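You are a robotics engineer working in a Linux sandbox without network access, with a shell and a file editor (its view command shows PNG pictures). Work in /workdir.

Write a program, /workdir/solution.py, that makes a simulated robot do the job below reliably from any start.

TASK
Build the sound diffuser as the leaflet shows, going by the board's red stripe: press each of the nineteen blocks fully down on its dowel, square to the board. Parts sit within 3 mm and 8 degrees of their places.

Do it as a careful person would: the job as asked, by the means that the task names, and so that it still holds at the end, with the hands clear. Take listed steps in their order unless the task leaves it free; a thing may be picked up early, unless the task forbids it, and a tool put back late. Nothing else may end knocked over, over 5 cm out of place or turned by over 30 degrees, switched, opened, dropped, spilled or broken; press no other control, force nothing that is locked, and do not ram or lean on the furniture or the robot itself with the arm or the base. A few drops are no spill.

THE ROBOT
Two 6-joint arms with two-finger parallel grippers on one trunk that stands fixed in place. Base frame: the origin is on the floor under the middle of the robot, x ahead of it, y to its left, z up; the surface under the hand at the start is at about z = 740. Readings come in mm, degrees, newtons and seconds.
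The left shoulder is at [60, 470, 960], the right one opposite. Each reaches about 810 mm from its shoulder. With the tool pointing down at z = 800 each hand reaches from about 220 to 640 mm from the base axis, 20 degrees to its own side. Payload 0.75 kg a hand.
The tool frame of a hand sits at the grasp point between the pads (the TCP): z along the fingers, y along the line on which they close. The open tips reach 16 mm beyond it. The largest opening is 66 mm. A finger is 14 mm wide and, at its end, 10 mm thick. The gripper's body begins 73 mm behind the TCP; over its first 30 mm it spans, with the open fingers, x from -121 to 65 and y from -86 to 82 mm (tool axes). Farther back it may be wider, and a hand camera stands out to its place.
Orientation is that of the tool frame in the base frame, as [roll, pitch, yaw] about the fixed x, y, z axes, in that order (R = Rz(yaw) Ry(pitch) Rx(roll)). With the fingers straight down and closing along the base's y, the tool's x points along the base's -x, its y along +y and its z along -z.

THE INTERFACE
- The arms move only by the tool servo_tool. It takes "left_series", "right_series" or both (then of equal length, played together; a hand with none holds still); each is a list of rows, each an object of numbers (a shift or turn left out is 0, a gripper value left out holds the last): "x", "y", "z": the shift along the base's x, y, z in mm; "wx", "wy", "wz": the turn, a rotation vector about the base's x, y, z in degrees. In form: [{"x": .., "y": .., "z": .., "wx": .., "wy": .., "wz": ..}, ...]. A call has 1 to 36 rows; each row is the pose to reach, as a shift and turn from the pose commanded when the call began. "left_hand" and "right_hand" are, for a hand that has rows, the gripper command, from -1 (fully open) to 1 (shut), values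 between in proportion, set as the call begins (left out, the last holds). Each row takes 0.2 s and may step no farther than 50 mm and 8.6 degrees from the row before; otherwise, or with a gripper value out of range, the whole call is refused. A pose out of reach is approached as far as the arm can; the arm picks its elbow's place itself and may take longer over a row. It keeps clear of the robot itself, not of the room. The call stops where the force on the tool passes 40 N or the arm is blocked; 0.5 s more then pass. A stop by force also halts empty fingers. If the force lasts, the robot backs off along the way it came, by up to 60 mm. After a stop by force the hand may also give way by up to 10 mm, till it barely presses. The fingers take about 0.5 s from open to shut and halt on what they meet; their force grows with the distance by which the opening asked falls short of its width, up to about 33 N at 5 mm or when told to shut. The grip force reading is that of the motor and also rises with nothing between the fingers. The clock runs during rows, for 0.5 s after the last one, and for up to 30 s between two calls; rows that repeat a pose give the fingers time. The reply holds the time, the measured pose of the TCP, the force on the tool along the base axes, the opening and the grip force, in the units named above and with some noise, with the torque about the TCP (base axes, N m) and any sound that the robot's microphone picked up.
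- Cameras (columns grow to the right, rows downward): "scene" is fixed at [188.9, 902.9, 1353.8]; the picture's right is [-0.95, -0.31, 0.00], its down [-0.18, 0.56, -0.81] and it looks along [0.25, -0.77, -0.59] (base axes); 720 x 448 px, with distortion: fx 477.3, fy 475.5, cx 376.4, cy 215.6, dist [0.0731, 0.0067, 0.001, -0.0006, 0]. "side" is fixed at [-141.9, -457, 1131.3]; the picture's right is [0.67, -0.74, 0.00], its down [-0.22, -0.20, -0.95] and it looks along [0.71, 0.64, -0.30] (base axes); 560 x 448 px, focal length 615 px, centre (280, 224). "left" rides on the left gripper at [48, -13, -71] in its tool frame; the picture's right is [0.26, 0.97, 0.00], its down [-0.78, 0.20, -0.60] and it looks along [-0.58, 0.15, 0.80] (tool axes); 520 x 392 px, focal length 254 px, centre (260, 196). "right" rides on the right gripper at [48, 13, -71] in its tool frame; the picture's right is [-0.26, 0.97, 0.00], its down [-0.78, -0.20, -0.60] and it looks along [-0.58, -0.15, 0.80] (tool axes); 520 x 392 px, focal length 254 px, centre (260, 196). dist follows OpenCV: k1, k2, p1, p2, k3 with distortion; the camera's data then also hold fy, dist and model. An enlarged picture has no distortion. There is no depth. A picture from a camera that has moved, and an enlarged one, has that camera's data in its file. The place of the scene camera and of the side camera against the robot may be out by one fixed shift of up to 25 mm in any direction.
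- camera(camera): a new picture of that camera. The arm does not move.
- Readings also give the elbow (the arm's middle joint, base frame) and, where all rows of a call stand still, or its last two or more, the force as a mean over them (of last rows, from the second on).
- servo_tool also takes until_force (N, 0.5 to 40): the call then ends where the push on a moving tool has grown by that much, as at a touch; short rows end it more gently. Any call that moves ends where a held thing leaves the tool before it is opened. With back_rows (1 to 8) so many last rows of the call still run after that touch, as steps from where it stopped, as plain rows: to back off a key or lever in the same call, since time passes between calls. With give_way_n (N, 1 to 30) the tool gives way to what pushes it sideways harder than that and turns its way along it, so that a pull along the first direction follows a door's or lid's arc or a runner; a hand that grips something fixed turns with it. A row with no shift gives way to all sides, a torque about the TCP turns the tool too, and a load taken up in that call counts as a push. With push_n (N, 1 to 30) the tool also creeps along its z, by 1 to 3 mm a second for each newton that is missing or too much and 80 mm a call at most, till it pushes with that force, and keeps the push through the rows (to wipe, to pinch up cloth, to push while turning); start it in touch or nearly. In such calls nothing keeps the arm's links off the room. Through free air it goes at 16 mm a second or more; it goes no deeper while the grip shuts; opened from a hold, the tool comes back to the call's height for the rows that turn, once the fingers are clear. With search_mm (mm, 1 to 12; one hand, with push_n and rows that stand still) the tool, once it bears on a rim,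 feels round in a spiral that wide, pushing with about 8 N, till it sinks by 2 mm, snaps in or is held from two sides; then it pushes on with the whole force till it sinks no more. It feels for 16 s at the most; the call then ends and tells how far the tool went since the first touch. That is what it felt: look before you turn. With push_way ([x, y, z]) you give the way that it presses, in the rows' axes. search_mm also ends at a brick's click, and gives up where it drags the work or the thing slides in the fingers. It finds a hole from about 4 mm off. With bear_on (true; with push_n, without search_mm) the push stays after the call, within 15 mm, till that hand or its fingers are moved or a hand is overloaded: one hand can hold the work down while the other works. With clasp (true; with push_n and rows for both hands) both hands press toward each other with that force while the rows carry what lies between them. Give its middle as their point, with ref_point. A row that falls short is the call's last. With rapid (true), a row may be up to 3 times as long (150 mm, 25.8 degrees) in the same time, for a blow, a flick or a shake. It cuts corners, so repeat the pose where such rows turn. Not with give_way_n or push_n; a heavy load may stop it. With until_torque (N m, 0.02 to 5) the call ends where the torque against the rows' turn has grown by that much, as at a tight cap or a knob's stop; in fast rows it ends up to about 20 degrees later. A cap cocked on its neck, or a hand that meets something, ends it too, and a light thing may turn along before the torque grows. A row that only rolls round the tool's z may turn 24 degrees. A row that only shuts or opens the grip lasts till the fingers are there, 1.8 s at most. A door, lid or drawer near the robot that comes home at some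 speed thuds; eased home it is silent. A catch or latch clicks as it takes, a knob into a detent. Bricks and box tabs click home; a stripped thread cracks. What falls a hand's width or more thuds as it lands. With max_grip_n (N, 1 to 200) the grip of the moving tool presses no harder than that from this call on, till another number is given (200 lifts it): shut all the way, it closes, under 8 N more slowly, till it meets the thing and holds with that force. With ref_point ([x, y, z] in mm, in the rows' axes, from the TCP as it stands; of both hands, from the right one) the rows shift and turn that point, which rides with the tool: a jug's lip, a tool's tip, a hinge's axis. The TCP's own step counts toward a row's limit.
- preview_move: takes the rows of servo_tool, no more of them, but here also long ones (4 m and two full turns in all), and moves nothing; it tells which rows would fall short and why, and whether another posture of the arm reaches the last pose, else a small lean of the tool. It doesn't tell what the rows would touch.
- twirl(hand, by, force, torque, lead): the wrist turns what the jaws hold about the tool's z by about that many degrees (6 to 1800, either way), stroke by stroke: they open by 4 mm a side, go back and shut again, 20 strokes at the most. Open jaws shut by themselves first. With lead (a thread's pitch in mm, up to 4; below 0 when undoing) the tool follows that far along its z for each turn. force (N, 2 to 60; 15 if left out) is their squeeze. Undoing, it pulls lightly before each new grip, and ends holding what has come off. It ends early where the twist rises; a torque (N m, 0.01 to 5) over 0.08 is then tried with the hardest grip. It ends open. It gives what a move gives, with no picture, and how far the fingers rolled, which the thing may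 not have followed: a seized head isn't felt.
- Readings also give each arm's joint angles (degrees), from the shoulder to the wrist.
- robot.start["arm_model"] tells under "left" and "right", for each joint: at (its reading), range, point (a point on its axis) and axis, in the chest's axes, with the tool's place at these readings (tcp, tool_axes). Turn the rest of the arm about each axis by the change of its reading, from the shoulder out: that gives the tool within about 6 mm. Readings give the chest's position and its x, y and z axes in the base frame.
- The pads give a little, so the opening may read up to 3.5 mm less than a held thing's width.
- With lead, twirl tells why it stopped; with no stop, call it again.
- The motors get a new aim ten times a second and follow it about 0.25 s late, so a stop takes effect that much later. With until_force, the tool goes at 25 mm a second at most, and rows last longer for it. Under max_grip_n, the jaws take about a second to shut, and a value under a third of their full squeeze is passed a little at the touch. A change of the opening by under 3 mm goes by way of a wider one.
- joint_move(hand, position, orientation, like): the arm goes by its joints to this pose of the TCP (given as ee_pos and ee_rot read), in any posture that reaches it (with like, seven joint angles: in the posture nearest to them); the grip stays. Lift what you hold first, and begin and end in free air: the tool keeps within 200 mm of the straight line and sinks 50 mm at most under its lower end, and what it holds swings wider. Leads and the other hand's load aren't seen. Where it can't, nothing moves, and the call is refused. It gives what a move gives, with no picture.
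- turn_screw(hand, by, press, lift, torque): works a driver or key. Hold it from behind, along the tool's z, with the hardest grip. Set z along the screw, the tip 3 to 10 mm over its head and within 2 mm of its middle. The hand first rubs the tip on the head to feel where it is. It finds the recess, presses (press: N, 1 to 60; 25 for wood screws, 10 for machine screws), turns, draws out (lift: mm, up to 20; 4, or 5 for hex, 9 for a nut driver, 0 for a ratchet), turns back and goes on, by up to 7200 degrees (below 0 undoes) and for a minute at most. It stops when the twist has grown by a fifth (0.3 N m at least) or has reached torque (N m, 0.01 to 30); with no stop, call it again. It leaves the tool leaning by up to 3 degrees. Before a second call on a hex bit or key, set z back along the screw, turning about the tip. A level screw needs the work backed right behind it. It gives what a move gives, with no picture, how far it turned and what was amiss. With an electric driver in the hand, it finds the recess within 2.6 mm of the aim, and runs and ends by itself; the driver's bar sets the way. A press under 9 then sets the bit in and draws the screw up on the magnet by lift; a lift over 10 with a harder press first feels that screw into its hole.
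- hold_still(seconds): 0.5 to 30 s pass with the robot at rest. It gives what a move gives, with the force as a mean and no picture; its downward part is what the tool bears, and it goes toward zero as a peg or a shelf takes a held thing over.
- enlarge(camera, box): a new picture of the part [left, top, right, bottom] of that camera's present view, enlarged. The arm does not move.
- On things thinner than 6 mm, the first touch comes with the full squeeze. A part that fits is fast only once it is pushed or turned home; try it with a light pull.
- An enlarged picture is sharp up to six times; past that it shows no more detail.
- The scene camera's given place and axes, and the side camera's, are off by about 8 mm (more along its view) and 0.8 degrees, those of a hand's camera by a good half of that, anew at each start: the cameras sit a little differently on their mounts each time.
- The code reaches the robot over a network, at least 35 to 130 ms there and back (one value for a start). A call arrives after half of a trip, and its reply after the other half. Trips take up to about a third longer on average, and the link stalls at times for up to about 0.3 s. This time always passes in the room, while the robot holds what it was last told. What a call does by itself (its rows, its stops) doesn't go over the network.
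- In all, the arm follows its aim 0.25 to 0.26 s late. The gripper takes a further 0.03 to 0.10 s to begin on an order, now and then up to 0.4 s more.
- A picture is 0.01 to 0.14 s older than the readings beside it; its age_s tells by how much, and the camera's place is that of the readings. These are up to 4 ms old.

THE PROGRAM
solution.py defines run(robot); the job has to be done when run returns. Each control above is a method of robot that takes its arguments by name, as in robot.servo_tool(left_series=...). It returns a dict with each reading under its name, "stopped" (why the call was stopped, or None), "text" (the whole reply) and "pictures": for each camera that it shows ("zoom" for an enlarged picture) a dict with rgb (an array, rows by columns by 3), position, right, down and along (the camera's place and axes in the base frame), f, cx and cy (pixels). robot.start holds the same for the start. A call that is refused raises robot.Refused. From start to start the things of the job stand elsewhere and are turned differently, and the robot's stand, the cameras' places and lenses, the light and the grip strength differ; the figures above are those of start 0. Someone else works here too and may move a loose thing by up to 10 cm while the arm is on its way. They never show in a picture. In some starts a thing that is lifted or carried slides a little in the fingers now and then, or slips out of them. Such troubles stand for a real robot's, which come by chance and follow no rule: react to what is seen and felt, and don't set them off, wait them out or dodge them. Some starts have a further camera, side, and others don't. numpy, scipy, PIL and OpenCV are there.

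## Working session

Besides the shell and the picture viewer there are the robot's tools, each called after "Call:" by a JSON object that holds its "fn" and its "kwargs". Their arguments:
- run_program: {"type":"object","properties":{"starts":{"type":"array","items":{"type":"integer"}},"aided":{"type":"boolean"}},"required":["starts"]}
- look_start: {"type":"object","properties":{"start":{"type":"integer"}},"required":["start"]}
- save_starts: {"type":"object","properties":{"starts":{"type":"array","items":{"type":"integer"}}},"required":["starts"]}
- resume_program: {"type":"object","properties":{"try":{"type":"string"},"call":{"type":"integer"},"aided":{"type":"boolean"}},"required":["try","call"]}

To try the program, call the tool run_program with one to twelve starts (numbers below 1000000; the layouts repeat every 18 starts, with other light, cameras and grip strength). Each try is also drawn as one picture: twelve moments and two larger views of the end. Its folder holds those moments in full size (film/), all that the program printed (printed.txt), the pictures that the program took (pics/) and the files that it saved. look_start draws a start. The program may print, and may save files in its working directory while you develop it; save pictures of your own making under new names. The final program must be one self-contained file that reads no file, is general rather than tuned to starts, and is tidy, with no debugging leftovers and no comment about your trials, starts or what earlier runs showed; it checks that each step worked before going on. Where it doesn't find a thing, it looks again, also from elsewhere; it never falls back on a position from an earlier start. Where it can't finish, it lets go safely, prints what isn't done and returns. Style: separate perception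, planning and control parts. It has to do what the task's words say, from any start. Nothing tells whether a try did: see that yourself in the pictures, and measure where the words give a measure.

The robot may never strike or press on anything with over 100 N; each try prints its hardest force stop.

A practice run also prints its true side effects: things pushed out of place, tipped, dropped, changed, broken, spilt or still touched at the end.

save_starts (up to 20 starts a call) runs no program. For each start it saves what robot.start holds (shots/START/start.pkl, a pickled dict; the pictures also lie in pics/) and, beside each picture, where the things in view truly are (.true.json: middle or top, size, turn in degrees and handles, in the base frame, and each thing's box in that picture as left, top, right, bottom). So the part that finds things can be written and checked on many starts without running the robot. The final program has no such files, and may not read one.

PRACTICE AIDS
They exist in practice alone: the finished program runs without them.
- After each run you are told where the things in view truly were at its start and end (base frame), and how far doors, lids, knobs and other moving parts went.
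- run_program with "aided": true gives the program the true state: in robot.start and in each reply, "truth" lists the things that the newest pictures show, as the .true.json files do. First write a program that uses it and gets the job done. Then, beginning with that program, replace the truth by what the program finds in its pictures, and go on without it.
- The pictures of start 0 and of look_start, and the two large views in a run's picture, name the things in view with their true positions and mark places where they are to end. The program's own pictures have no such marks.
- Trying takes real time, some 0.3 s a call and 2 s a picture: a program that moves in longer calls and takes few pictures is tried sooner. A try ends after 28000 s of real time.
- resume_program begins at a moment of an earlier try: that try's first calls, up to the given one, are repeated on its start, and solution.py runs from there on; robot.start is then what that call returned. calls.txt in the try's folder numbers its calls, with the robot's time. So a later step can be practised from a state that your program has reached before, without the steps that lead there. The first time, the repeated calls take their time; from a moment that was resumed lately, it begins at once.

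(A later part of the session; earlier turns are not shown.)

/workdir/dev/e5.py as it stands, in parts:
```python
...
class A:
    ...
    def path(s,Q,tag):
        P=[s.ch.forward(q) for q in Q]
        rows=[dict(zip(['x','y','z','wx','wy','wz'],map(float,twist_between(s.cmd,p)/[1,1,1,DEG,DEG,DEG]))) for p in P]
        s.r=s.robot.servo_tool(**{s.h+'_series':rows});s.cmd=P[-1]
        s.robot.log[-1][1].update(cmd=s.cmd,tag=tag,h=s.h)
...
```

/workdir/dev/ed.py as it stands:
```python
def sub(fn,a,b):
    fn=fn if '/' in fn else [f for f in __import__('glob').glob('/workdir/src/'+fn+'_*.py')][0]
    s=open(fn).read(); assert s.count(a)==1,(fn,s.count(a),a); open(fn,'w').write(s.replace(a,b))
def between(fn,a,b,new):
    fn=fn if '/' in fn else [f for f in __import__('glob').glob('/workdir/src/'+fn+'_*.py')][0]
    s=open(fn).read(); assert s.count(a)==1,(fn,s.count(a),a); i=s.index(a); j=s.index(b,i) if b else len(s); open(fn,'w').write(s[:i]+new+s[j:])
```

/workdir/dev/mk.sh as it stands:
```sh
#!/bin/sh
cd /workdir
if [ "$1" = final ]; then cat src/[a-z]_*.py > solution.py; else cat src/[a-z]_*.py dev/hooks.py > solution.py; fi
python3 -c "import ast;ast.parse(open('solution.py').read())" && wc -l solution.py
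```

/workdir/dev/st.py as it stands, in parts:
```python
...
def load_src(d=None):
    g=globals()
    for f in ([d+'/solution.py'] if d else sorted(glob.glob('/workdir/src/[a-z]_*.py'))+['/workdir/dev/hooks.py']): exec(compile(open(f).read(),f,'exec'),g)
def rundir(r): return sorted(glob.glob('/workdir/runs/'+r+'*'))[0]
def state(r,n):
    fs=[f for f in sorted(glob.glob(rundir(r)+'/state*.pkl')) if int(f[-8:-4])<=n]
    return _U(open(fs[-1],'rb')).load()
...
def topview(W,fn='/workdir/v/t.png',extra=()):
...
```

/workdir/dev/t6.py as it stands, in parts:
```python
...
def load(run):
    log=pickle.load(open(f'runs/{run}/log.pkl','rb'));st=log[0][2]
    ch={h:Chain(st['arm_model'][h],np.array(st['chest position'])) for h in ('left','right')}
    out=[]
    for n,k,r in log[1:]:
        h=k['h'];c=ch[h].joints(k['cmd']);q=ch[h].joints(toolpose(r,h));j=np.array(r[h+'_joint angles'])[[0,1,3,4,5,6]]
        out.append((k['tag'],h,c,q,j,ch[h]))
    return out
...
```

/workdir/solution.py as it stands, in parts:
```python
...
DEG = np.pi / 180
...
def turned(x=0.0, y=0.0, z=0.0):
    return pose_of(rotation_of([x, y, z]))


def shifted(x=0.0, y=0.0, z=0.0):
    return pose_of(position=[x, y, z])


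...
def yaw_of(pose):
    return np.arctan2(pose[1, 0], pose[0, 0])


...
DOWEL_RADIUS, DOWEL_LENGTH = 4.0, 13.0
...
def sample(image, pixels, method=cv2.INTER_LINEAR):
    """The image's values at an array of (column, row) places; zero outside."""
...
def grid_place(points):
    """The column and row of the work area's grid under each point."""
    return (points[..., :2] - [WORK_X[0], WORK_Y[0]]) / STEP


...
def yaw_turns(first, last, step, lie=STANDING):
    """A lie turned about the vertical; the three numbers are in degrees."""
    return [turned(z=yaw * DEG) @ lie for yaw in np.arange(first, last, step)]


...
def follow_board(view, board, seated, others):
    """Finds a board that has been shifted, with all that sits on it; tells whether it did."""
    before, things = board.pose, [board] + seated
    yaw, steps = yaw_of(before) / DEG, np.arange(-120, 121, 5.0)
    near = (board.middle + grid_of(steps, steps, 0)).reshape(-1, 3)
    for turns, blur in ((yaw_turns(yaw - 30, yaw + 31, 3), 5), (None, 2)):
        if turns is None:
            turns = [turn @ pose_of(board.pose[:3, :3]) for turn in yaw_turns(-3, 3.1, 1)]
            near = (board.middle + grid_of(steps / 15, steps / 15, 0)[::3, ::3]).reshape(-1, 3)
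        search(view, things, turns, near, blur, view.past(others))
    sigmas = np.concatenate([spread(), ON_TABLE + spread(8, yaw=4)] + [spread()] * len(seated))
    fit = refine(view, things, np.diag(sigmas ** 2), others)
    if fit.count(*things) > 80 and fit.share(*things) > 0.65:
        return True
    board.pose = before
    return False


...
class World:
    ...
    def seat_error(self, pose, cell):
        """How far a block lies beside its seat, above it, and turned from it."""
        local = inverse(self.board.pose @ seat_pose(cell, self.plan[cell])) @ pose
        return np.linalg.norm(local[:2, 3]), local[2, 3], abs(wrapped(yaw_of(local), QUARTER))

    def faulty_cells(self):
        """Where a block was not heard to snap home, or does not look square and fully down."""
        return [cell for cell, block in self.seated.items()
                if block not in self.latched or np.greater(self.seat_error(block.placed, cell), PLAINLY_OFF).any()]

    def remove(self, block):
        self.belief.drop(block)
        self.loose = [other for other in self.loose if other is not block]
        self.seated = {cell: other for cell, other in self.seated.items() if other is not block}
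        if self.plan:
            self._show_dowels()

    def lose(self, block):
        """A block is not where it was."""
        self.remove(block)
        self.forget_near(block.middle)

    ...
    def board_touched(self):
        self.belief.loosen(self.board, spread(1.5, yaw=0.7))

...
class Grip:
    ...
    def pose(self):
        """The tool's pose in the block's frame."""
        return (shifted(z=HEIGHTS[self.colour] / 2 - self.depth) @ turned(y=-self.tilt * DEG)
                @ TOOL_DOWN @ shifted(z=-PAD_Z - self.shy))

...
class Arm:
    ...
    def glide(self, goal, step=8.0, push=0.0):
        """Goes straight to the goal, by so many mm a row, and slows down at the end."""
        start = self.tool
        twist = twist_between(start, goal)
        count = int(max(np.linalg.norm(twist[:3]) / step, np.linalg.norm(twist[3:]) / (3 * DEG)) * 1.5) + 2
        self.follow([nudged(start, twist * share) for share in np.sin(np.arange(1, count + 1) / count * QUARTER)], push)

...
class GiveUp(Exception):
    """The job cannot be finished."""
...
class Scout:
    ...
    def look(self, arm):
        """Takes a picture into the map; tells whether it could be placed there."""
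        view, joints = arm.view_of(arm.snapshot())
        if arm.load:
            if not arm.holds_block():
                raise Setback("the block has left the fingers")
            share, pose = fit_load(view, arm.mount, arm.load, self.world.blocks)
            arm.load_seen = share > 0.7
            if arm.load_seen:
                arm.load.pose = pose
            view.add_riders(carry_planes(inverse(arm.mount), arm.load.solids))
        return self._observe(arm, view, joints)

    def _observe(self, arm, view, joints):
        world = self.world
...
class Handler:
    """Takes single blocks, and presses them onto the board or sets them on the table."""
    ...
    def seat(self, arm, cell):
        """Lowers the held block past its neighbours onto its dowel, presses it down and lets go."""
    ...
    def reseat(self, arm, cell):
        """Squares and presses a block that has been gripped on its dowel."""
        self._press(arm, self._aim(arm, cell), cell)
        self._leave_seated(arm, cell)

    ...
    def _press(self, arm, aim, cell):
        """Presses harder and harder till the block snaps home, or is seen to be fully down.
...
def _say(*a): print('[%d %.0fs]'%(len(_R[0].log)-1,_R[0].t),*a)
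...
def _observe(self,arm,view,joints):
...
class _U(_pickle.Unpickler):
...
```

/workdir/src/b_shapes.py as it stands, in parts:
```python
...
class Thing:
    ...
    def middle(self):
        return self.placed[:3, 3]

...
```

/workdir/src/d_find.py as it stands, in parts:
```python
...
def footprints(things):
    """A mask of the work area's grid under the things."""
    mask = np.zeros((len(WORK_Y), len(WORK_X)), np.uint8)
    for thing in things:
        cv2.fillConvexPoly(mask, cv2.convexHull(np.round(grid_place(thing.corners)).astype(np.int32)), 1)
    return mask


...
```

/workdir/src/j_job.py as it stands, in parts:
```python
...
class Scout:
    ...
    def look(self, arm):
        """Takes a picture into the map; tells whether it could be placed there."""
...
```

```bash
cd /workdir; cat src/g_plan.py; cat src/h_control.py
```

```text
# ======================================================================================
# Planning: grips, routes and viewpoints
# ======================================================================================

TILTS = (0, -12, 12, 22, 32, 40, 47, 54)
DEPTHS = {"white": (11,), "yellow": (12, 26), "blue": (12, 24, 36), "black": (12, 24, 36)}
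GRASP_OPENING, RELEASE_OPENING = 44.0, 40.0
HOVER = 22.0                # the fingertips wait that far over a block
FOREIGN_TOP = TABLE_Z + 100
BODY = Thing(body_shape(), np.eye(4))
SIGHT = unit(np.array([-0.3, 0.0, 1.0]))    # where a hand's camera sees past the fingers

# A fallen block is stood up by a quarter turn at a time, with the tool leaning to either side.
RAISING_TILTS, TOPPLING_TILTS = (52, -38, 45), (-128, 142, -135)
CARRYING_TILTS = (90, -90, 70, -70, 110, -110, 55, -55, 125, -125, 180, -158, 158)


class Room:
    """What a hand has to keep clear of."""

    def __init__(self, world, *without, extra=()):
        things = [thing for thing in (BODY, *world.things, *extra) if thing not in without]
        self.boxes = np.concatenate([thing.solids for thing in things])
        corners = np.concatenate([carry(thing.placed, thing.shape.corners) for thing in things])
        self.low, self.high = corners.min(1), corners.max(1)
        cells = cv2.distanceTransform((~world.foreign).astype(np.uint8), cv2.DIST_L2, 3)
        self.nearness = np.maximum(20 - cells, 0) * STEP

    def gap(self, points, enough=25.0):
        """How far the points stay from the table, the kit and the robot's body, up to what is enough."""
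        near = ((self.low < points.max(0) + enough) & (self.high > points.min(0) - enough)).all(1)
        return min(enough, points[:, 2].min() - TABLE_Z, gap_between(points, self.boxes[near]))

    def foreign_gap(self, points):
        """How far the points stay from what else stands on the table."""
        beside = 20 * STEP - sample(self.nearness, grid_place(points))
        return np.hypot(beside, np.maximum(points[:, 2] - FOREIGN_TOP, 0)).min()

    def lets_pass(self, arm, tool):
        """Is there room for the hand to sweep by here, even if its load has slid down?"""
        points = carry(tool, hand_skin(round(arm.opening)))
        if arm.load:
            load = carry(tool @ arm.load.pose, block_skin(arm.load.colour))
            points = np.r_[points, load, load - [0, 0, arm.slide_room]]
        return self.gap(points) > 15 and self.foreign_gap(points) > 12


@dataclass(frozen=True)
class Grip:
    """A way to hold a block."""
    arm: object
    colour: str
    tilt: float         # of the tool against the block's axis, in degrees
    depth: float        # of the pads, from the block's top
    shy: float = 0.0    # by how much the fingers stay back from there

    @cached_property
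    def pose(self):
        """The tool's pose in the block's frame."""
        return (shifted(z=HEIGHTS[self.colour] / 2 - self.depth) @ turned(y=-self.tilt * DEG)
                @ TOOL_DOWN @ shifted(z=-PAD_Z - self.shy))

    def hover(self, block):
        """How far over its grip on that block the tool waits."""
        aim = carry(block.placed @ self.pose, [0, 0, PAD_Z + self.shy])
        return block.corners[:, 2].max() - aim[2] + TIP_Z - PAD_Z - self.shy / 2 + HOVER

    def way_down(self, block, turn):
        """The tool's poses as it waits over the block, as the tips come to it, and as it grips."""
        tool = turn @ self.pose
        up = unit([0, 0, 1] - tool[2, 1] * tool[:3, 1])
        return [shifted(*up * rise / up[2]) @ tool for rise in (self.hover(block), self.hover(block) - HOVER + 6, 0)]

    @property
    def cost(self):
        """Upright and deep grips are the safest."""
        return self.tilt ** 2 / 80 + 0.4 * (max(DEPTHS[self.colour]) - self.depth)


@dataclass
class Move:
    """A block is to be taken with a grip, and go into a cell or else onto a spot of the table."""
    cost: float
    block: Thing
    grip: Grip
    cell: tuple = None
    spot: np.ndarray = None


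def station(arm, room, pose, grip_pose, rise, opening, margin=1.0):
    """The cost of holding a block at a pose, and the best of the block's four like turns.

    Plans ask for a margin, so that they still hold after the next picture.
    """
    best = np.inf, None
    for quarter in range(4):
        turn = pose @ turned(z=quarter * QUARTER)
        tool = turn @ grip_pose
        slack = arm.slack(tool) if tool[2, 2] < -0.5 else -1.0
        if slack >= 0:
            slack = min(slack, arm.slack(shifted(z=rise) @ tool))
        if slack < 4 * margin:
            continue
        skin = carry(tool, hand_skin(opening))
        gap, joints = room.gap(skin, 9), arm.calibration.reading_for(tool)
        cost = (0.4 * (9 - gap) ** 2 + 0.03 * max(28 - slack, 0) ** 2 + 2 * abs(joints[5]) + 3 * abs(joints[3])
                + 4 * max(10 - room.foreign_gap(skin), 0))
        if gap > 2 * margin and cost < best[0]:
            best = cost, turn
    return best


def gates(world, cell):
    """What a block's foot passes on its way into a cell, from the top: height and room to the side."""
    levels = {DOWEL_LENGTH: np.zeros(2)}
    for other, block in world.seated.items():
        away = np.subtract(cell, other)
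        if np.abs(away).max() == 1:
            height = HEIGHTS[block.colour]
            levels[height] = levels.get(height, 0) + away / (away @ away) ** 1.5
    return [(height, np.clip(levels[height], -1, 1)) for height in sorted(levels, reverse=True)]


def within_reach(arm, tool):
    """The pose, leant outward as far as the arm needs to reach it."""
    out = unit((tool[:3, 3] - arm.chain.shoulder) * [1, 1, 0])
    for lean in np.arange(0, 40, 1.5) * DEG:
        pose = nudged(tool, np.r_[0, 0, 0, np.cross(out, [0, 0, 1]) * lean])
        if arm.slack(pose) > 0:
            return pose
    return tool


def clear_above(arm, room, tool):
    """The lowest pose over this one at which the hand has room to pass."""
    for rise in np.arange(0, 200, 8):
        pose = within_reach(arm, shifted(z=rise) @ tool)
        if room.lets_pass(arm, pose):
            break
    return pose


def drawn_back(arm, tool):
    """A pose near this one that is upright enough for the camera to see what lies below."""
    lean = np.arccos(np.clip(-tool[2, 2], -1, 1))
    back = max(lean - 14 * DEG, 0)
    wrist = carry(tool, [0, 0, -arm.chain.hand])
    inward = unit((arm.chain.shoulder - wrist) * [1, 1, 0]) * 50 * back
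    return shifted(*wrist + inward) @ turned(*unit(np.cross(tool[:3, 2], [0, 0, -1])) * back) @ shifted(*-wrist) @ tool


def eased(span):
    """Shares of a way that is so many full steps long, with a gentle start and end."""
    count = int(span * 1.5) + 2
    return (1 - np.cos(np.arange(1, count + 1) / count * np.pi)) / 2


def upright_leg(arm, tool, start, end):
    """Poses straight over the tool's, from one height to another."""
    if abs(end - start) < 1:
        return []
    return [within_reach(arm, shifted(z=start + share * (end - start) - tool[2, 3]) @ tool)
            for share in eased(abs(end - start) / 22)]


def level_leg(arm, start, end):
    """Poses at one height on which the arm swings by its joints."""
    first, last = arm.calibration.reading_for(start), arm.calibration.reading_for(end)
    span = max(np.linalg.norm((end - start)[:3, 3]) / 28, np.abs(last - first).max() / (6 * DEG))
    poses = [arm.calibration.tool(first + share * (last - first)) for share in eased(span)]
    return [within_reach(arm, shifted(z=start[2, 3] - pose[2, 3]) @ pose) for pose in poses]


def route(arm, room, goal):
    """Up, across at the least height that is clear, and down to the goal.

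    An empty hand goes over everything, in case something has been moved.
    """
    start = arm.tool
    lowest = max(start[2, 3], goal[2, 3])
    if not arm.load and np.linalg.norm((goal - start)[:2, 3]) > 30:
        lowest = max(lowest, FOREIGN_TOP + 35)
    for top in np.arange(lowest, max(lowest, 1030) + 1, 10):
        ends = [within_reach(arm, shifted(z=top - pose[2, 3]) @ pose) for pose in (start, goal)]
        across = level_leg(arm, *ends)
        if all(room.lets_pass(arm, pose) for pose in ends + across):
            break
    return upright_leg(arm, start, start[2, 3], top) + across + upright_leg(arm, goal, top, goal[2, 3])


def cheapest(moves):
    return min(filter(None, moves), key=lambda move: move.cost, default=None)


class Planner:
    """Chooses what to do next, from the map and from what has failed so far."""

    RELAY_COST, FAILURE_COST, MOST_FAILURES = 22.0, 18.0, 3

    def __init__(self, world, arms):
        self.world, self.arms = world, arms
        self.failures = Counter()
        self.bad_spots = []     # where a block could not be set down
        self.eyes = []          # the places that the cameras have looked from

    def grasp(self, grip, block, room=None, margin=1.0):
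        """The cost of taking a block, and its pose as the grip is to meet it."""
        return station(grip.arm, room or Room(self.world, block), block.placed, grip.pose,
                       grip.hover(block), GRASP_OPENING, margin)

    def seating(self, arm, grip_pose, cell, room=None, margin=1.0):
        """The cost of pressing a block into a cell, and its pose there. A steep tool sees little of it."""
        seat = self.world.board.pose @ seat_pose(cell, self.world.plan[cell])
        rise = gates(self.world, cell)[0][0] + 8
        cost, turn = station(arm, room or Room(self.world), seat, grip_pose, rise, RELEASE_OPENING, margin)
        return cost + max(np.arccos(np.clip(-grip_pose[2, 2], -1, 1)) / DEG - 15, 0) ** 2 / 12, turn

    def _grips(self, colour, tilts=TILTS, shy=0.0):
        """Grips with these tilts: near the top, at the middle or near the hole, as the tool points."""
        height, near = HEIGHTS[colour], DEPTHS[colour]
        return [Grip(arm, colour, tilt, depth, shy) for arm, tilt in itertools.product(self.arms, tilts)
                for depth in (near if abs(tilt) < 55 else height - np.array(near) if abs(tilt) > 125 else [height / 2])]

    def _options(self, grips, target, cost_of):
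        """Those of the grips that can serve a block or a cell, with their costs, the cheapest first."""
        failures = {grip: self.failures[target, grip.arm, grip.tilt] for grip in grips}
        costs = {grip: cost_of(grip)[0] + self.FAILURE_COST * count
                 for grip, count in failures.items() if count < self.MOST_FAILURES}
        return {grip: costs[grip] for grip in sorted(costs, key=costs.get) if costs[grip] < np.inf}

    def _picks(self, block, tilts=TILTS, room=None):
        """The grips that can take a block. A fallen one may be taken with the very tips, if need be."""
        room = room or Room(self.world, block)
        for shy in (0,) if stands_on_table(block) else (0, 5, 10):
            options = self._options(self._grips(block.colour, tilts, shy), block,
                                    lambda grip: self.grasp(grip, block, room))
            if options:
                break
        return options

    def next_move(self, colour):
        """Picks up what has fallen, fetches what would get walled in, builds on, or makes room; else None."""
        loose = self.world.loose
        fallen = [block for block in loose if not stands_on_table(block)]
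        return (cheapest(self._righting(block) for block in fallen if not stands_upright(block))
                or cheapest(self._clearing(block) for block in fallen)
                or cheapest(self._setting_aside(block) for block in loose if self._gets_walled_in(block))
                or self._building(colour)
                or cheapest(self._clearing(block) for block in loose if block.colour == colour))

    def _gets_walled_in(self, block):
        """Will the blocks that go onto the board before this one stand in the way of every grip?"""
        world = self.world
        built = [new_block(colour, seat_pose(cell, colour), world.board) for cell, colour in world.plan.items()
                 if HEIGHTS[colour] <= HEIGHTS[block.colour]]
        room = Room(world, *world.loose, extra=built)
        return stands_upright(block) and all(
            self.grasp(grip, block, room, 1.5)[1] is None for grip in self._grips(block.colour))

    def regrip(self, cell):
        """A move that takes a seated block where it is and presses it again."""
        block = self.world.seated[cell]
        return cheapest(Move(cost + grip.cost, block, grip, cell) for grip, cost in self._picks(block).items())

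    def _building(self, colour):
        """The best move toward the farthest open cell that can be served."""
        world, room = self.world, Room(self.world)
        picks = {block: self._picks(block) for block in world.loose if block.colour == colour and stands_upright(block)}

        def distance(cell):
            place = carry(world.board.pose, [*cell_centre(cell), 0])
            return min(np.linalg.norm(place - arm.chain.shoulder) for arm in self.arms)

        def is_clear(cell):
            middle = world.board.pose @ seat_pose(cell, "black")
            return stands_free(new_block("black", middle), world.loose)

        for cell in sorted(filter(is_clear, world.open_cells(colour)), key=distance, reverse=True):
            seats = self._options(self._grips(colour), cell, lambda grip: self.seating(grip.arm, grip.pose, cell, room))
            direct = cheapest(Move(cost + seats[grip] + grip.cost, block, grip, cell)
                              for block in picks for grip, cost in picks[block].items() if grip in seats)
            move = self._relay(picks, seats, direct.cost if direct else np.inf) or direct
            if move:
                return move
        return None

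    def _relay(self, picks, seats, bound):
        """A move to a spot where another grip takes the block over, if that costs less than the bound."""
        pairs = [(cost + first.cost + seats[second] + second.cost + self.RELAY_COST, block, first, second)
                 for block in picks for first, cost in picks[block].items() for second in seats if first != second]
        best, tried = None, set()
        for cost, block, first, second in sorted(pairs, key=lambda pair: pair[0]):
            kind = first.arm, first.tilt, second.arm, second.tilt
            if cost >= bound or kind in tried:
                continue
            tried.add(kind)
            extra, spot = self.spot_for(block, [(grip.arm, grip.pose) for grip in (first, second)])
            if cost + extra < bound:
                bound, best = cost + extra - 5, Move(cost + extra, block, first, spot=spot)
        return best

    def _righting(self, block):
        """A move that turns a fallen block toward standing, or carries it to where that is easier."""
        head_down = block.placed[2, 2] < -0.7
        lie, tilts = (UPSIDE_DOWN, TOPPLING_TILTS) if head_down else (LYING, RAISING_TILTS)
        cost = min(self._picks(block, tilts).values(), default=np.inf)
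        carrying = cost > self.RELAY_COST and self._laying(block, CARRYING_TILTS, lie, tilts)
        if carrying and carrying.cost + 15 < cost:
            return carrying
        if head_down:
            return self._laying(block, tilts, LYING, RAISING_TILTS) or self._laying(block, tilts, LYING, (90,))
        return self._laying(block, tilts, STANDING, (12,))

    def _laying(self, block, tilts, lie, onward):
        """A move with one of the tilts to a spot where the block, in that lie, can be taken with an onward tilt."""
        best = None
        for (first, cost), tilt, arm in itertools.product(list(self._picks(block, tilts).items())[:3], onward[:2], self.arms):
            if best and best.cost < cost + 12:
                break
            second = min((grip for grip in self._grips(block.colour, [tilt]) if grip.arm is arm), key=lambda grip: grip.depth)
            extra, spot = self.spot_for(block, [(grip.arm, grip.pose) for grip in (first, second)], lie, block.middle)
            if spot is not None:
                best = cheapest([best, Move(cost + extra, block, first, spot=spot)])
        return best

    def _clearing(self, block):
        """A move that takes a block to an easier spot, or first takes a neighbour out of its way."""
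        world = self.world
        empty = Room(world, *world.loose)
        tilts, ways = TILTS if stands_upright(block) else CARRYING_TILTS, []
        if stands_upright(block) and self._picks(block):
            return self._setting_aside(block)
        for grip, cost in self._picks(block, tilts, empty).items():
            skin = carry(self.grasp(grip, block, empty)[1] @ grip.pose, hand_skin(GRASP_OPENING))
            blockers = [other for other in world.loose if other is not block and gap_between(skin, other.solids) < 5]
            ways.append((cost + 30 * len(blockers), blockers, skin[skin[:, 2] < FOREIGN_TOP + 20]))
        for _, blockers, skin in sorted(ways, key=lambda way: way[0]):
            move = cheapest(self._setting_aside(other, skin) for other in blockers)
            if move:
                return move
        return None

    def _setting_aside(self, block, shun=()):
        """A move that takes a block to a spot that is easy to reach, away from the given points."""
        for grip, cost in list(self._picks(block).items())[:3]:
            holds = [(grip.arm, grip.pose), (grip.arm, Grip(grip.arm, block.colour, 12, grip.depth).pose)]
            extra, spot = self.spot_for(block, holds, near=block.middle, shun=[*shun, block.middle])
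            if spot is not None:
                return Move(cost + extra, block, grip, spot=spot)
        return None

    def spot_for(self, block, holds, lie=STANDING, near=None, shun=()):
        """The cost and the pose of a free spot on the table where each of the holds can serve the block."""
        world, room = self.world, Room(self.world, block)
        radius = np.linalg.norm(carry(lie, block_half(block.colour))[:2])
        places = world.free_places(block, radius) + [0, 0, rest_height(block.colour, lie)]
        usable = np.ones(len(places), bool)
        for point in (*shun, *self.bad_spots[-4:]):
            usable &= np.linalg.norm((places - point)[:, :2], axis=1) > 55
        for arm, grip_pose in holds:
            drop = max(-(lie @ turned(z=half) @ grip_pose)[2, 2] for half in (0, np.pi))
            wrist = arm.chain.hand * np.array([np.sqrt(max(1 - drop ** 2, 0)), drop])
            away = places - arm.chain.shoulder
            reach = np.hypot(np.hypot(away[:, 0], away[:, 1]) - wrist[0], away[:, 2] + wrist[1] + 60)
            usable &= reach < arm.chain.upper + arm.chain.fore - 12
        near = world.board.middle if near is None else near
        places = places[usable][np.argsort(np.linalg.norm(places[usable] - near, axis=1))]
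        ranks = np.cumsum(np.arange(30))
        best = np.inf, None
        for place in places[ranks[ranks < len(places)]]:
            for pose in self._turns_at(place, holds, lie):
                cost = 0.01 * np.linalg.norm(place - near)
                for arm, grip_pose in holds:
                    if cost < best[0]:
                        cost += 0.5 * station(arm, room, pose, grip_pose, 50, GRASP_OPENING, 1.5)[0]
                best = min(best, (cost, pose), key=lambda entry: entry[0])
            if best[0] < 10:
                break
        return best

    @staticmethod
    def _turns_at(place, holds, lie):
        """Poses at a place that face the arms, more or less."""
        yaws = [np.arctan2(*(place - arm.chain.shoulder)[1::-1]) for arm, _ in holds]
        between = (yaws[0] + wrapped(yaws[-1] - yaws[0], QUARTER) / 2) / DEG
        return [shifted(*place) @ turn for turn in yaw_turns(between, between + (359 if lie is LYING else 89), 30, lie)]

    def blind_spot(self, searched):
        """The place on the table where a block is most likely to have been overlooked."""
        world, grid = self.world, grid_of(WORK_X, WORK_Y, TABLE_Z)
        unseen = ~world.bare & (world.table > cv2.dilate(footprints(world.things), disc(3)))
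        unseen = unseen * np.exp(-np.linalg.norm(grid - world.board.middle, axis=2) / 400)
        reach = np.min([np.linalg.norm((grid - arm.chain.shoulder)[..., :2], axis=2) for arm in self.arms], 0)
        score = cv2.blur((unseen + 10 * world.suspect) * (reach < 720), (15, 15)) + 1e-3 * world.table
        for place in searched:
            score *= 1 - 0.9 * np.exp(-(np.linalg.norm(grid - place, axis=2) / 90) ** 2)
        return grid.reshape(-1, 3)[score.argmax()]

    def viewpoint(self, points, distance, arms=None, facing=(0, 0, 1)):
        """An arm and a pose from which its camera sees the points and a face among them, from a new side if it can."""
        room, target, best = Room(self.world), points.mean(0), (np.inf, None, None, None)
        for arm, lean, yaw, far in itertools.product(arms or self.arms, (-15, 0, 15, 30, 45), range(-180, 180, 30),
                                                     (1.0, 1.3)):
            turn = turned(z=yaw * DEG) @ turned(y=-lean * DEG) @ TOOL_DOWN
            eye = target - carry(turn, SIGHT) * distance * far
            tool = shifted(*eye - carry(turn, arm.mount[:3, 3])) @ turn
            cost = 0.02 * abs(lean) + far + np.linalg.norm((tool - arm.tool)[:3, 3]) / 500
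            cost += 1.5 * sum(np.exp(-np.linalg.norm(eye - old) / 60) for old in self.eyes[-12:])
            cost += 10 * max(0.6 - unit(eye - target) @ facing, 0)
            if cost > best[0] or tool[2, 3] < FOREIGN_TOP + 40 or arm.slack(tool) < 3:
                continue
            cost += 6 * blocked(eye, points + 3 * unit(eye - points), room.boxes, 0.0).any(1).mean()
            if cost < best[0] and room.gap(carry(tool, hand_skin(FULL_OPENING))) >= 25:
                best = cost, arm, tool, eye
        _, arm, tool, eye = best
        if arm:
            self.eyes.append(eye)
        return arm, tool


# ======================================================================================
# Control: one arm with its gripper and its camera
# ======================================================================================

ROW_KEYS = ("x", "y", "z", "wx", "wy", "wz")
ROW_UNITS = np.array([1, 1, 1, DEG, DEG, DEG])
JOINT_STIFFNESS = np.array([280.0, 280.0, 280.0, 40.0, 40.0, 40.0]) * 1000    # N mm per radian
DEAD_ZONE = np.array([0.04, 0.04, 0.04, 0.1, 0.1, 0.1]) * DEG


class Setback(Exception):
    """A step went wrong, and the job has to be planned anew."""


class Arm:
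    """One arm. Its aims are true tool poses in the map; the lag of its joints is allowed for."""

    def __init__(self, robot, side):
        self.robot, self.side = robot, side
        self.chain = Chain(robot.start["arm_model"][side], np.array(robot.start["chest position"]))
        self.calibration = Calibration(self.chain)
        self._take(robot.start)
        self.command = self.reading
        self.command_known = False
        self.trim = np.zeros(6)     # what the joints have lately lagged beyond the usual
        self.latched = False        # whether the block in hand was last heard to snap home
        self.nominal_mount = inverse(self.reading) @ View(robot.start["pictures"][side]).reported
        self.mount = self.nominal_mount     # the camera's pose in the tool frame
        self.grey = None
        self.load = None            # the block in the fingers, in the tool frame
        self.load_seen = False      # whether the last picture showed how it lies

    def _take(self, reply):
        turn = Rotation.from_euler("xyz", reply[self.side + "_ee_rot"], degrees=True).as_matrix()
        self.reading = pose_of(turn, reply[self.side + "_ee_pos"])
        self.opening = reply[self.side + "_width"]
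        self.angles = reply[self.side + "_joint angles"]

    @property
    def joints(self):
        return self.chain.joints(self.reading)

    @property
    def tool(self):
        return self.calibration.tool(self.joints)

    @property
    def slide_room(self):
        """How far the load can slide down before it leaves the fingers."""
        top = carry(self.tool, self.load.corners)[:, 2].max()
        return max(top - carry(self.tool, [0, 0, TIP_Z])[2], 0)

    def slack(self, tool):
        return self.chain.slack(self.calibration.reading_for(tool))

    def take_bearings(self):
        """Commands the present pose outright, so that rows start from a known one. Needs free air."""
        if not self.command_known:
            pose = self.chain.forward(self.joints + self.chain.lag(self.joints, 0))
            angles = Rotation.from_matrix(pose[:3, :3]).as_euler("xyz", degrees=True)
            try:
                reply = self.robot.joint_move(hand=self.side, position=pose[:3, 3].tolist(),
                                              orientation=angles.tolist(), like=list(self.angles))
            except self.robot.Refused:
                return
            self._take(reply)
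            self.command, self.command_known = pose, not reply["stopped"]

    def _send(self, commands, **options):
        """Plays commanded poses as rows."""
        rows = []
        for last, pose in zip([self.command] + commands, commands):
            twist = twist_between(last, pose)
            count = int(max(np.linalg.norm(twist[:3]) / 48, np.linalg.norm(twist[3:]) / (8 * DEG))) + 1
            rows += [nudged(last, twist * (k + 1) / count) for k in range(count)]
        while rows:
            twists = list(itertools.takewhile(lambda twist: np.linalg.norm(twist[3:]) < 160 * DEG,
                                              (twist_between(self.command, row) for row in rows[:36])))
            series = [dict(zip(ROW_KEYS, map(float, twist / ROW_UNITS))) for twist in twists]
            try:
                reply = self.robot.servo_tool(**{self.side + "_series": series}, **options)
            except self.robot.Refused as refusal:
                raise Setback(f"the {self.side} arm refused to move: {refusal}") from refusal
            self._take(reply)
            for sound in re.findall(r"\b(snap|pop)\b", " ".join(re.findall(r"heard: (.*)", reply["text"]))):
                self.latched = sound == "snap"
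            self.command, rows = rows[len(series) - 1], rows[len(series):]
            if reply["stopped"] or "out of reach" in reply["text"]:
                self.command, self.command_known = self.reading, False
                raise Setback(f"the {self.side} arm stopped: {reply['stopped'] or 'out of reach'}")

    def follow(self, path, push=0.0):
        """Goes through tool poses, one a row, and bears down with so many newtons at the end."""
        last, heading, commands = self.joints, np.zeros(6), []
        for k, pose in enumerate(path):
            aim = self.calibration.reading_for(pose)
            moving = np.abs(aim - last) > DEAD_ZONE
            heading, last = np.where(moving, np.sign(aim - last), heading), np.where(moving, aim, last)
            lean = -self.chain.jacobian(aim)[2] * push * (k + 1) / len(path) / JOINT_STIFFNESS
            commands.append(self.chain.forward(aim + self.chain.lag(aim, heading) + self.trim + lean))
        self._send(commands)

    def travel(self, route):
        self.trim = np.zeros(6)
        self.follow(route)
        self.take_bearings()

    def glide(self, goal, step=8.0, push=0.0):
        """Goes straight to the goal, by so many mm a row, and slows down at the end."""
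        start = self.tool
        twist = twist_between(start, goal)
        count = int(max(np.linalg.norm(twist[:3]) / step, np.linalg.norm(twist[3:]) / (3 * DEG)) * 1.5) + 2
        self.follow([nudged(start, twist * share) for share in np.sin(np.arange(1, count + 1) / count * QUARTER)], push)

    def miss(self, goal):
        """How far the foot of the held block, or else the tool, lies from where the goal has it."""
        point = np.zeros(3)
        if self.load:
            point = self.load.corners[np.argsort(carry(goal, self.load.corners)[:, 2])[:4]].mean(0)
        return carry(self.tool, point) - carry(goal, point)

    def settle(self, goal, within, tries=4):
        """Glides to a goal in free air, and corrects till it is within so many mm sideways."""
        for attempt in range(tries):
            if np.linalg.norm(self.miss(goal) * [1, 1, 0.4]) < within:
                return
            if attempt:
                error = self.calibration.reading_for(goal) - self.joints
                self.trim += np.clip(0.4 * error, -0.12 * DEG, 0.12 * DEG)
            self.glide(goal)
            if np.linalg.norm(self.miss(goal)) > 10:
                raise Setback(f"something is in the {self.side} hand's way")

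    def set_opening(self, opening):
        if abs(opening - self.opening) > 1.5:
            self._send([self.command], **{self.side + "_hand": 1 - 2 * opening / FULL_OPENING})

    def holds_block(self):
        return SIDE - 4 < self.opening < SIDE + 2.5

    def snapshot(self):
        picture = self.robot.camera(camera=self.side)["pictures"][self.side]
        self.reading = View(picture).reported @ inverse(self.nominal_mount)
        return picture

    def view_of(self, picture):
        """A picture of this arm's camera as a view, posed as the calibration believes, and the joints then."""
        view = View(picture)
        joints = self.chain.joints(view.reported @ inverse(self.nominal_mount))
        view.pose, view.grey = self.calibration.tool(joints) @ self.mount, self.grey
        view.add_riders(carry_planes(inverse(self.mount), finger_solids(self.opening)))
        return view, joints
```

```bash
cd /workdir; grep -n "look.*-1" runs/021_start241/printed.txt | head -3; grep -n "look.*-1" runs/021_start250/printed.txt | head -3; for r in runs/020_* runs/021_*; do echo $r $(grep -c "look.*\[.*-1.*\] .*s$" $r/printed.txt) $(grep -E "look .* \[([0-9-]+, ){0,3}-1[],]" $r/printed.txt | wc -l); done; cat dev/l.py
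```

```text
6:[26 59s]  look l 1 [ 4.58 -5.44 -1.56  0.25 -0.42  3.25] 527 0.93 [1, 1, 3, 1]  0.8s
9:[26 59s]  look l 1 [-1.45  0.23 -1.    0.2  -0.03  0.13] 1405 0.90 [1, 0, 1, 0]  1.4s
11:[26 59s]  look l 1 [-0.69 -1.32  0.25 -0.17  0.16 -0.4 ] 855 0.93 [1, 0, 0, 0]  0.8s
13:[26 58s]  look r 1 [ 0.48  0.18  1.05 -0.18  0.09 -0.1 ] 701 0.85 [0, 0, 0, -1]  0.9s
15:[31 90s]  look l 1 [ 0.86 -1.58 -0.85  0.26  0.13  0.36] 375 0.93 [0, 0, 0, -1]  0.2s
20:[38 110s]  look l 1 [ 0.23  0.46  0.3  -0.03  0.03  0.19] 392 0.92 [0, 0, 0, -1]  0.2s
runs/020_start216 14 0
runs/020_start217 12 0
runs/020_start218 14 0
runs/020_start219 4 0
runs/020_start221 39 33
runs/020_start222 17 0
runs/020_start225 17 0
runs/020_start226 13 0
runs/020_start228 9 0
runs/020_start229 11 2
runs/020_start230 15 0
runs/020_start233 12 0
runs/021_start238 18 0
runs/021_start241 71 60
runs/021_start242 32 19
runs/021_start243 23 0
runs/021_start245 10 0
runs/021_start247 6 0
runs/021_start249 18 0
runs/021_start250 133 133
import sys,glob,cv2,numpy as np
d=sorted(glob.glob('/workdir/runs/'+sys.argv[1]+'*'))[0] if not sys.argv[1].startswith('/') else sys.argv[1];fs=[]
for a in sys.argv[2:]:
    lo,hi=(a.split('-')*2)[:2];fs+=[f for f in sorted(glob.glob(d+'/look*.jpg')) if int(lo)<=int(f.split('look')[-1][:4])<=int(hi)]
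ims=[cv2.imread(f) for f in fs];nc=min(3,len(ims));ims+=[ims[0]*0]*(-len(ims)%nc)
cv2.imwrite('/workdir/v/t.png',np.vstack([np.hstack(ims[i:i+nc]) for i in range(0,len(ims),nc)]))
```

```bash
cd /workdir; for r in 020_start221 021_start241 021_start242 021_start250; do echo $r; grep -E "look .* \[([0-9-]+, ){0,3}-1[],]" runs/$r/printed.txt | head -1;  ls runs/$r/look* | wc -l; done; ls runs/021_start250/look0026*; cat > /tmp/a.py <<'E'
exec(open('/workdir/dev/st.py').read());load_src()
ims=[]
for r,n in (('021_start250',60),('021_start241',600),('020_start221',400)):
    S=state(r,n);W=S.world
    print(r,[(b.colour,b.middle.round()) for b in W.loose if not (footprints([b])&W.table).any() or b.middle[0]<230])
    ims.append(topview(W,None))
cv2.imwrite('/workdir/v/t.png',np.vstack(ims))
E
python3 /tmp/a.py
```

```text
020_start221
[281 692s]  look l 1 [-0.25  0.75 -0.6  -0.05 -0.02  0.05] 395 0.93 [-1, 0, 0, 0]  0.9s
110
021_start241
[303 676s]  look r 1 [-0.98  0.24  0.98 -0.04  0.09  0.03] 347 0.86 [0, 0, 0, -1]  0.5s
137
021_start242
[517 1104s]  look l 1 [ 0.18  0.91 -0.65  0.07 -0.06  0.08] 101 0.87 [-1, 0, 0, 0]  0.2s
119
021_start250
[26 58s]  look r 1 [ 0.48  0.18  1.05 -0.18  0.09 -0.1 ] 701 0.85 [0, 0, 0, -1]  0.9s
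143
runs/021_start250/look0026_001.jpg
runs/021_start250/look0026_002.jpg
runs/021_start250/look0026_003.jpg
runs/021_start250/look0026_004.jpg
runs/021_start250/look0026_005.jpg
runs/021_start250/look0026_006.jpg
runs/021_start250/look0026_007.jpg
runs/021_start250/look0026_008.jpg
runs/021_start250/look0026_009.jpg
runs/021_start250/look0026_010.jpg
runs/021_start250/look0026_011.jpg
021_start250 [('black', array([ 277., -462.,  790.]))]
021_start241 [('black', array([ 197., -268.,  790.]))]
020_start221 []
```

View /workdir/v/t.png

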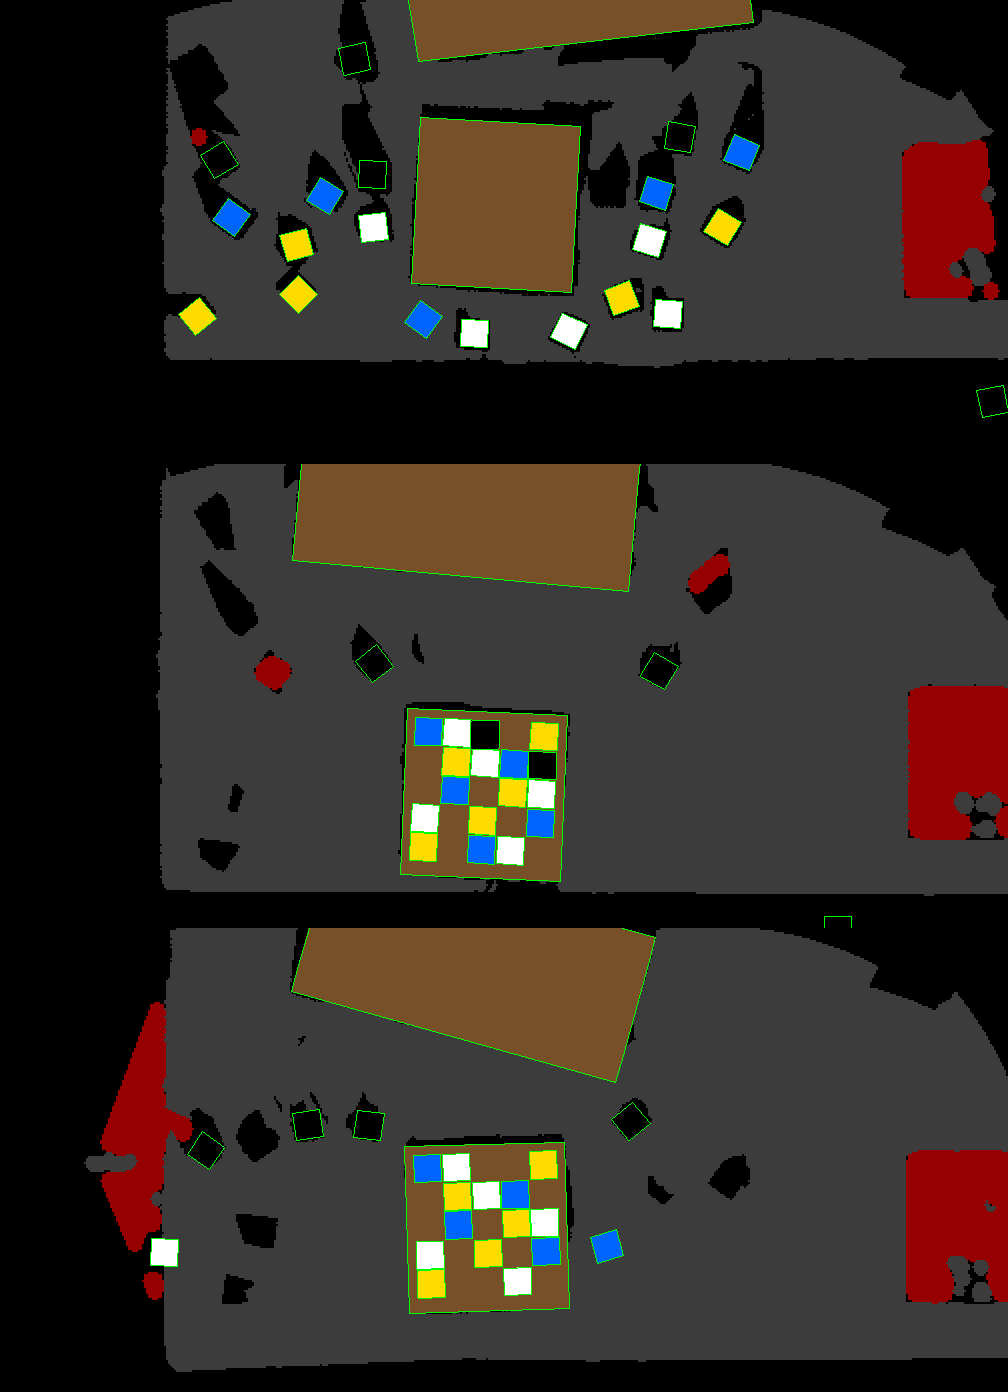

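```bash
cd /workdir; cp -r src old/src_ctx7a; cat > /tmp/e.py <<'E'
exec(open('/workdir/dev/ed.py').read())
sub('j','''        """Squares and presses a block that has been gripped on its dowel."""
        self._press(''','''        """Presses a block that has been gripped on its dowel. Twisting it there would turn the board."""
        if self.world.seat_error(arm.tool @ arm.load.pose, cell)[2] > 4 * DEG:
            self.world.board_touched()
            arm.glide(shifted(z=DOWEL_LENGTH + 6) @ arm.tool, 3)
            return self.seat(arm, cell)
        self._press(''')
sub('d','yaw_turns(yaw - 30, yaw + 31, 3)','yaw_turns(yaw - 42, yaw + 43, 3)')
sub('e','''    def lose(self, block):''','''    def drop_strays(self):
        """What looks like a block beyond the table's edge is none."""
        table = self.table.astype(np.float32)
        for block in self.loose:
            if sample(table, grid_place(block.middle)) < 0.5:
                self.remove(block)

    def lose(self, block):''')
sub('j','''        return self._observe(arm, view, joints)

''','''        placed = self._observe(arm, view, joints)
        self.world.drop_strays()
        return placed

''')
E
python3 /tmp/e.py; cat > dev/x_turn.py <<'E'


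# ---- dev: seat some blocks turned
_T=dict(n=0)
_aim0=Handler._aim
_seat0=Handler.seat
def _seatT(self,arm,cell):
    W=self.world
    lone=not any(np.abs(np.subtract(cell,o)).max()==1 for o in W.seated)
    if lone and _T['n']<2 and cell not in _T:
        _T['n']+=1;_T[cell]=1;ang=(12,-30)[_T['n']-1]*DEG
        def aimT(s,arm,cell):
            f=_aim0(s,arm,cell)
            def g(h,aside=(0,0)):
                t=f(h,aside);c=(t@arm.load.pose)[:3,3]
                return shifted(*c)@turned(z=ang)@shifted(*-c)@t
            return g
        Handler._aim=aimT;_say('SABOTAGE turned',cell,ang/DEG)
        add=W.add_seated
        def addT(cell,latched):
            add(cell,latched);W.seated[cell].pose=W.seated[cell].pose@turned(z=ang)
        W.add_seated=addT
        try: _seat0(self,arm,cell)
        finally: Handler._aim=_aim0;del W.add_seated
        _say('BOARD',W.board.middle,yaw_of(W.board.pose)/DEG)
        return
    _seat0(self,arm,cell);_say('BOARD',W.board.middle,yaw_of(W.board.pose)/DEG)
    if _T['n']>=2 and len(W.seated)>=5 and not W.faulty_cells(): raise GiveUp('enough')
Handler.seat=_seatT
E
dev/mk.sh; cat dev/x_turn.py >> solution.py; cat > /tmp/a.py <<'E'
exec(open('/workdir/dev/st.py').read());load_src()
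for r in sorted(glob.glob('/workdir/runs/02[01]_*')):
    r=os.path.basename(r)
    fs=sorted(glob.glob(rundir(r)+'/state*.pkl'));out=[]
    for f in fs[1::3]:
        W=_U(open(f,'rb')).load().world;before=list(W.loose);W.drop_strays()
        out+=[(b.colour,tuple(b.middle.round().astype(int).tolist())) for b in before if b not in W.loose]
    print(r,len(fs),set(out))
E
python3 /tmp/a.py
```

```text
2615 solution.py
020_start216 32 set()
020_start217 30 set()
020_start218 29 set()
020_start219 33 set()
020_start221 29 set()
020_start222 30 set()
020_start225 30 set()
020_start226 30 set()
020_start228 31 set()
020_start229 27 set()
020_start230 33 set()
020_start233 29 set()
021_start238 42 set()
021_start241 43 {('black', (197, -268, 790))}
021_start242 35 {('white', (547, 537, 752))}
021_start243 38 set()
021_start245 39 set()
021_start247 19 set()
021_start249 41 set()
021_start250 43 {('black', (277, -462, 790)), ('black', (276, -462, 790)), ('black', (277, -461, 790))}
```

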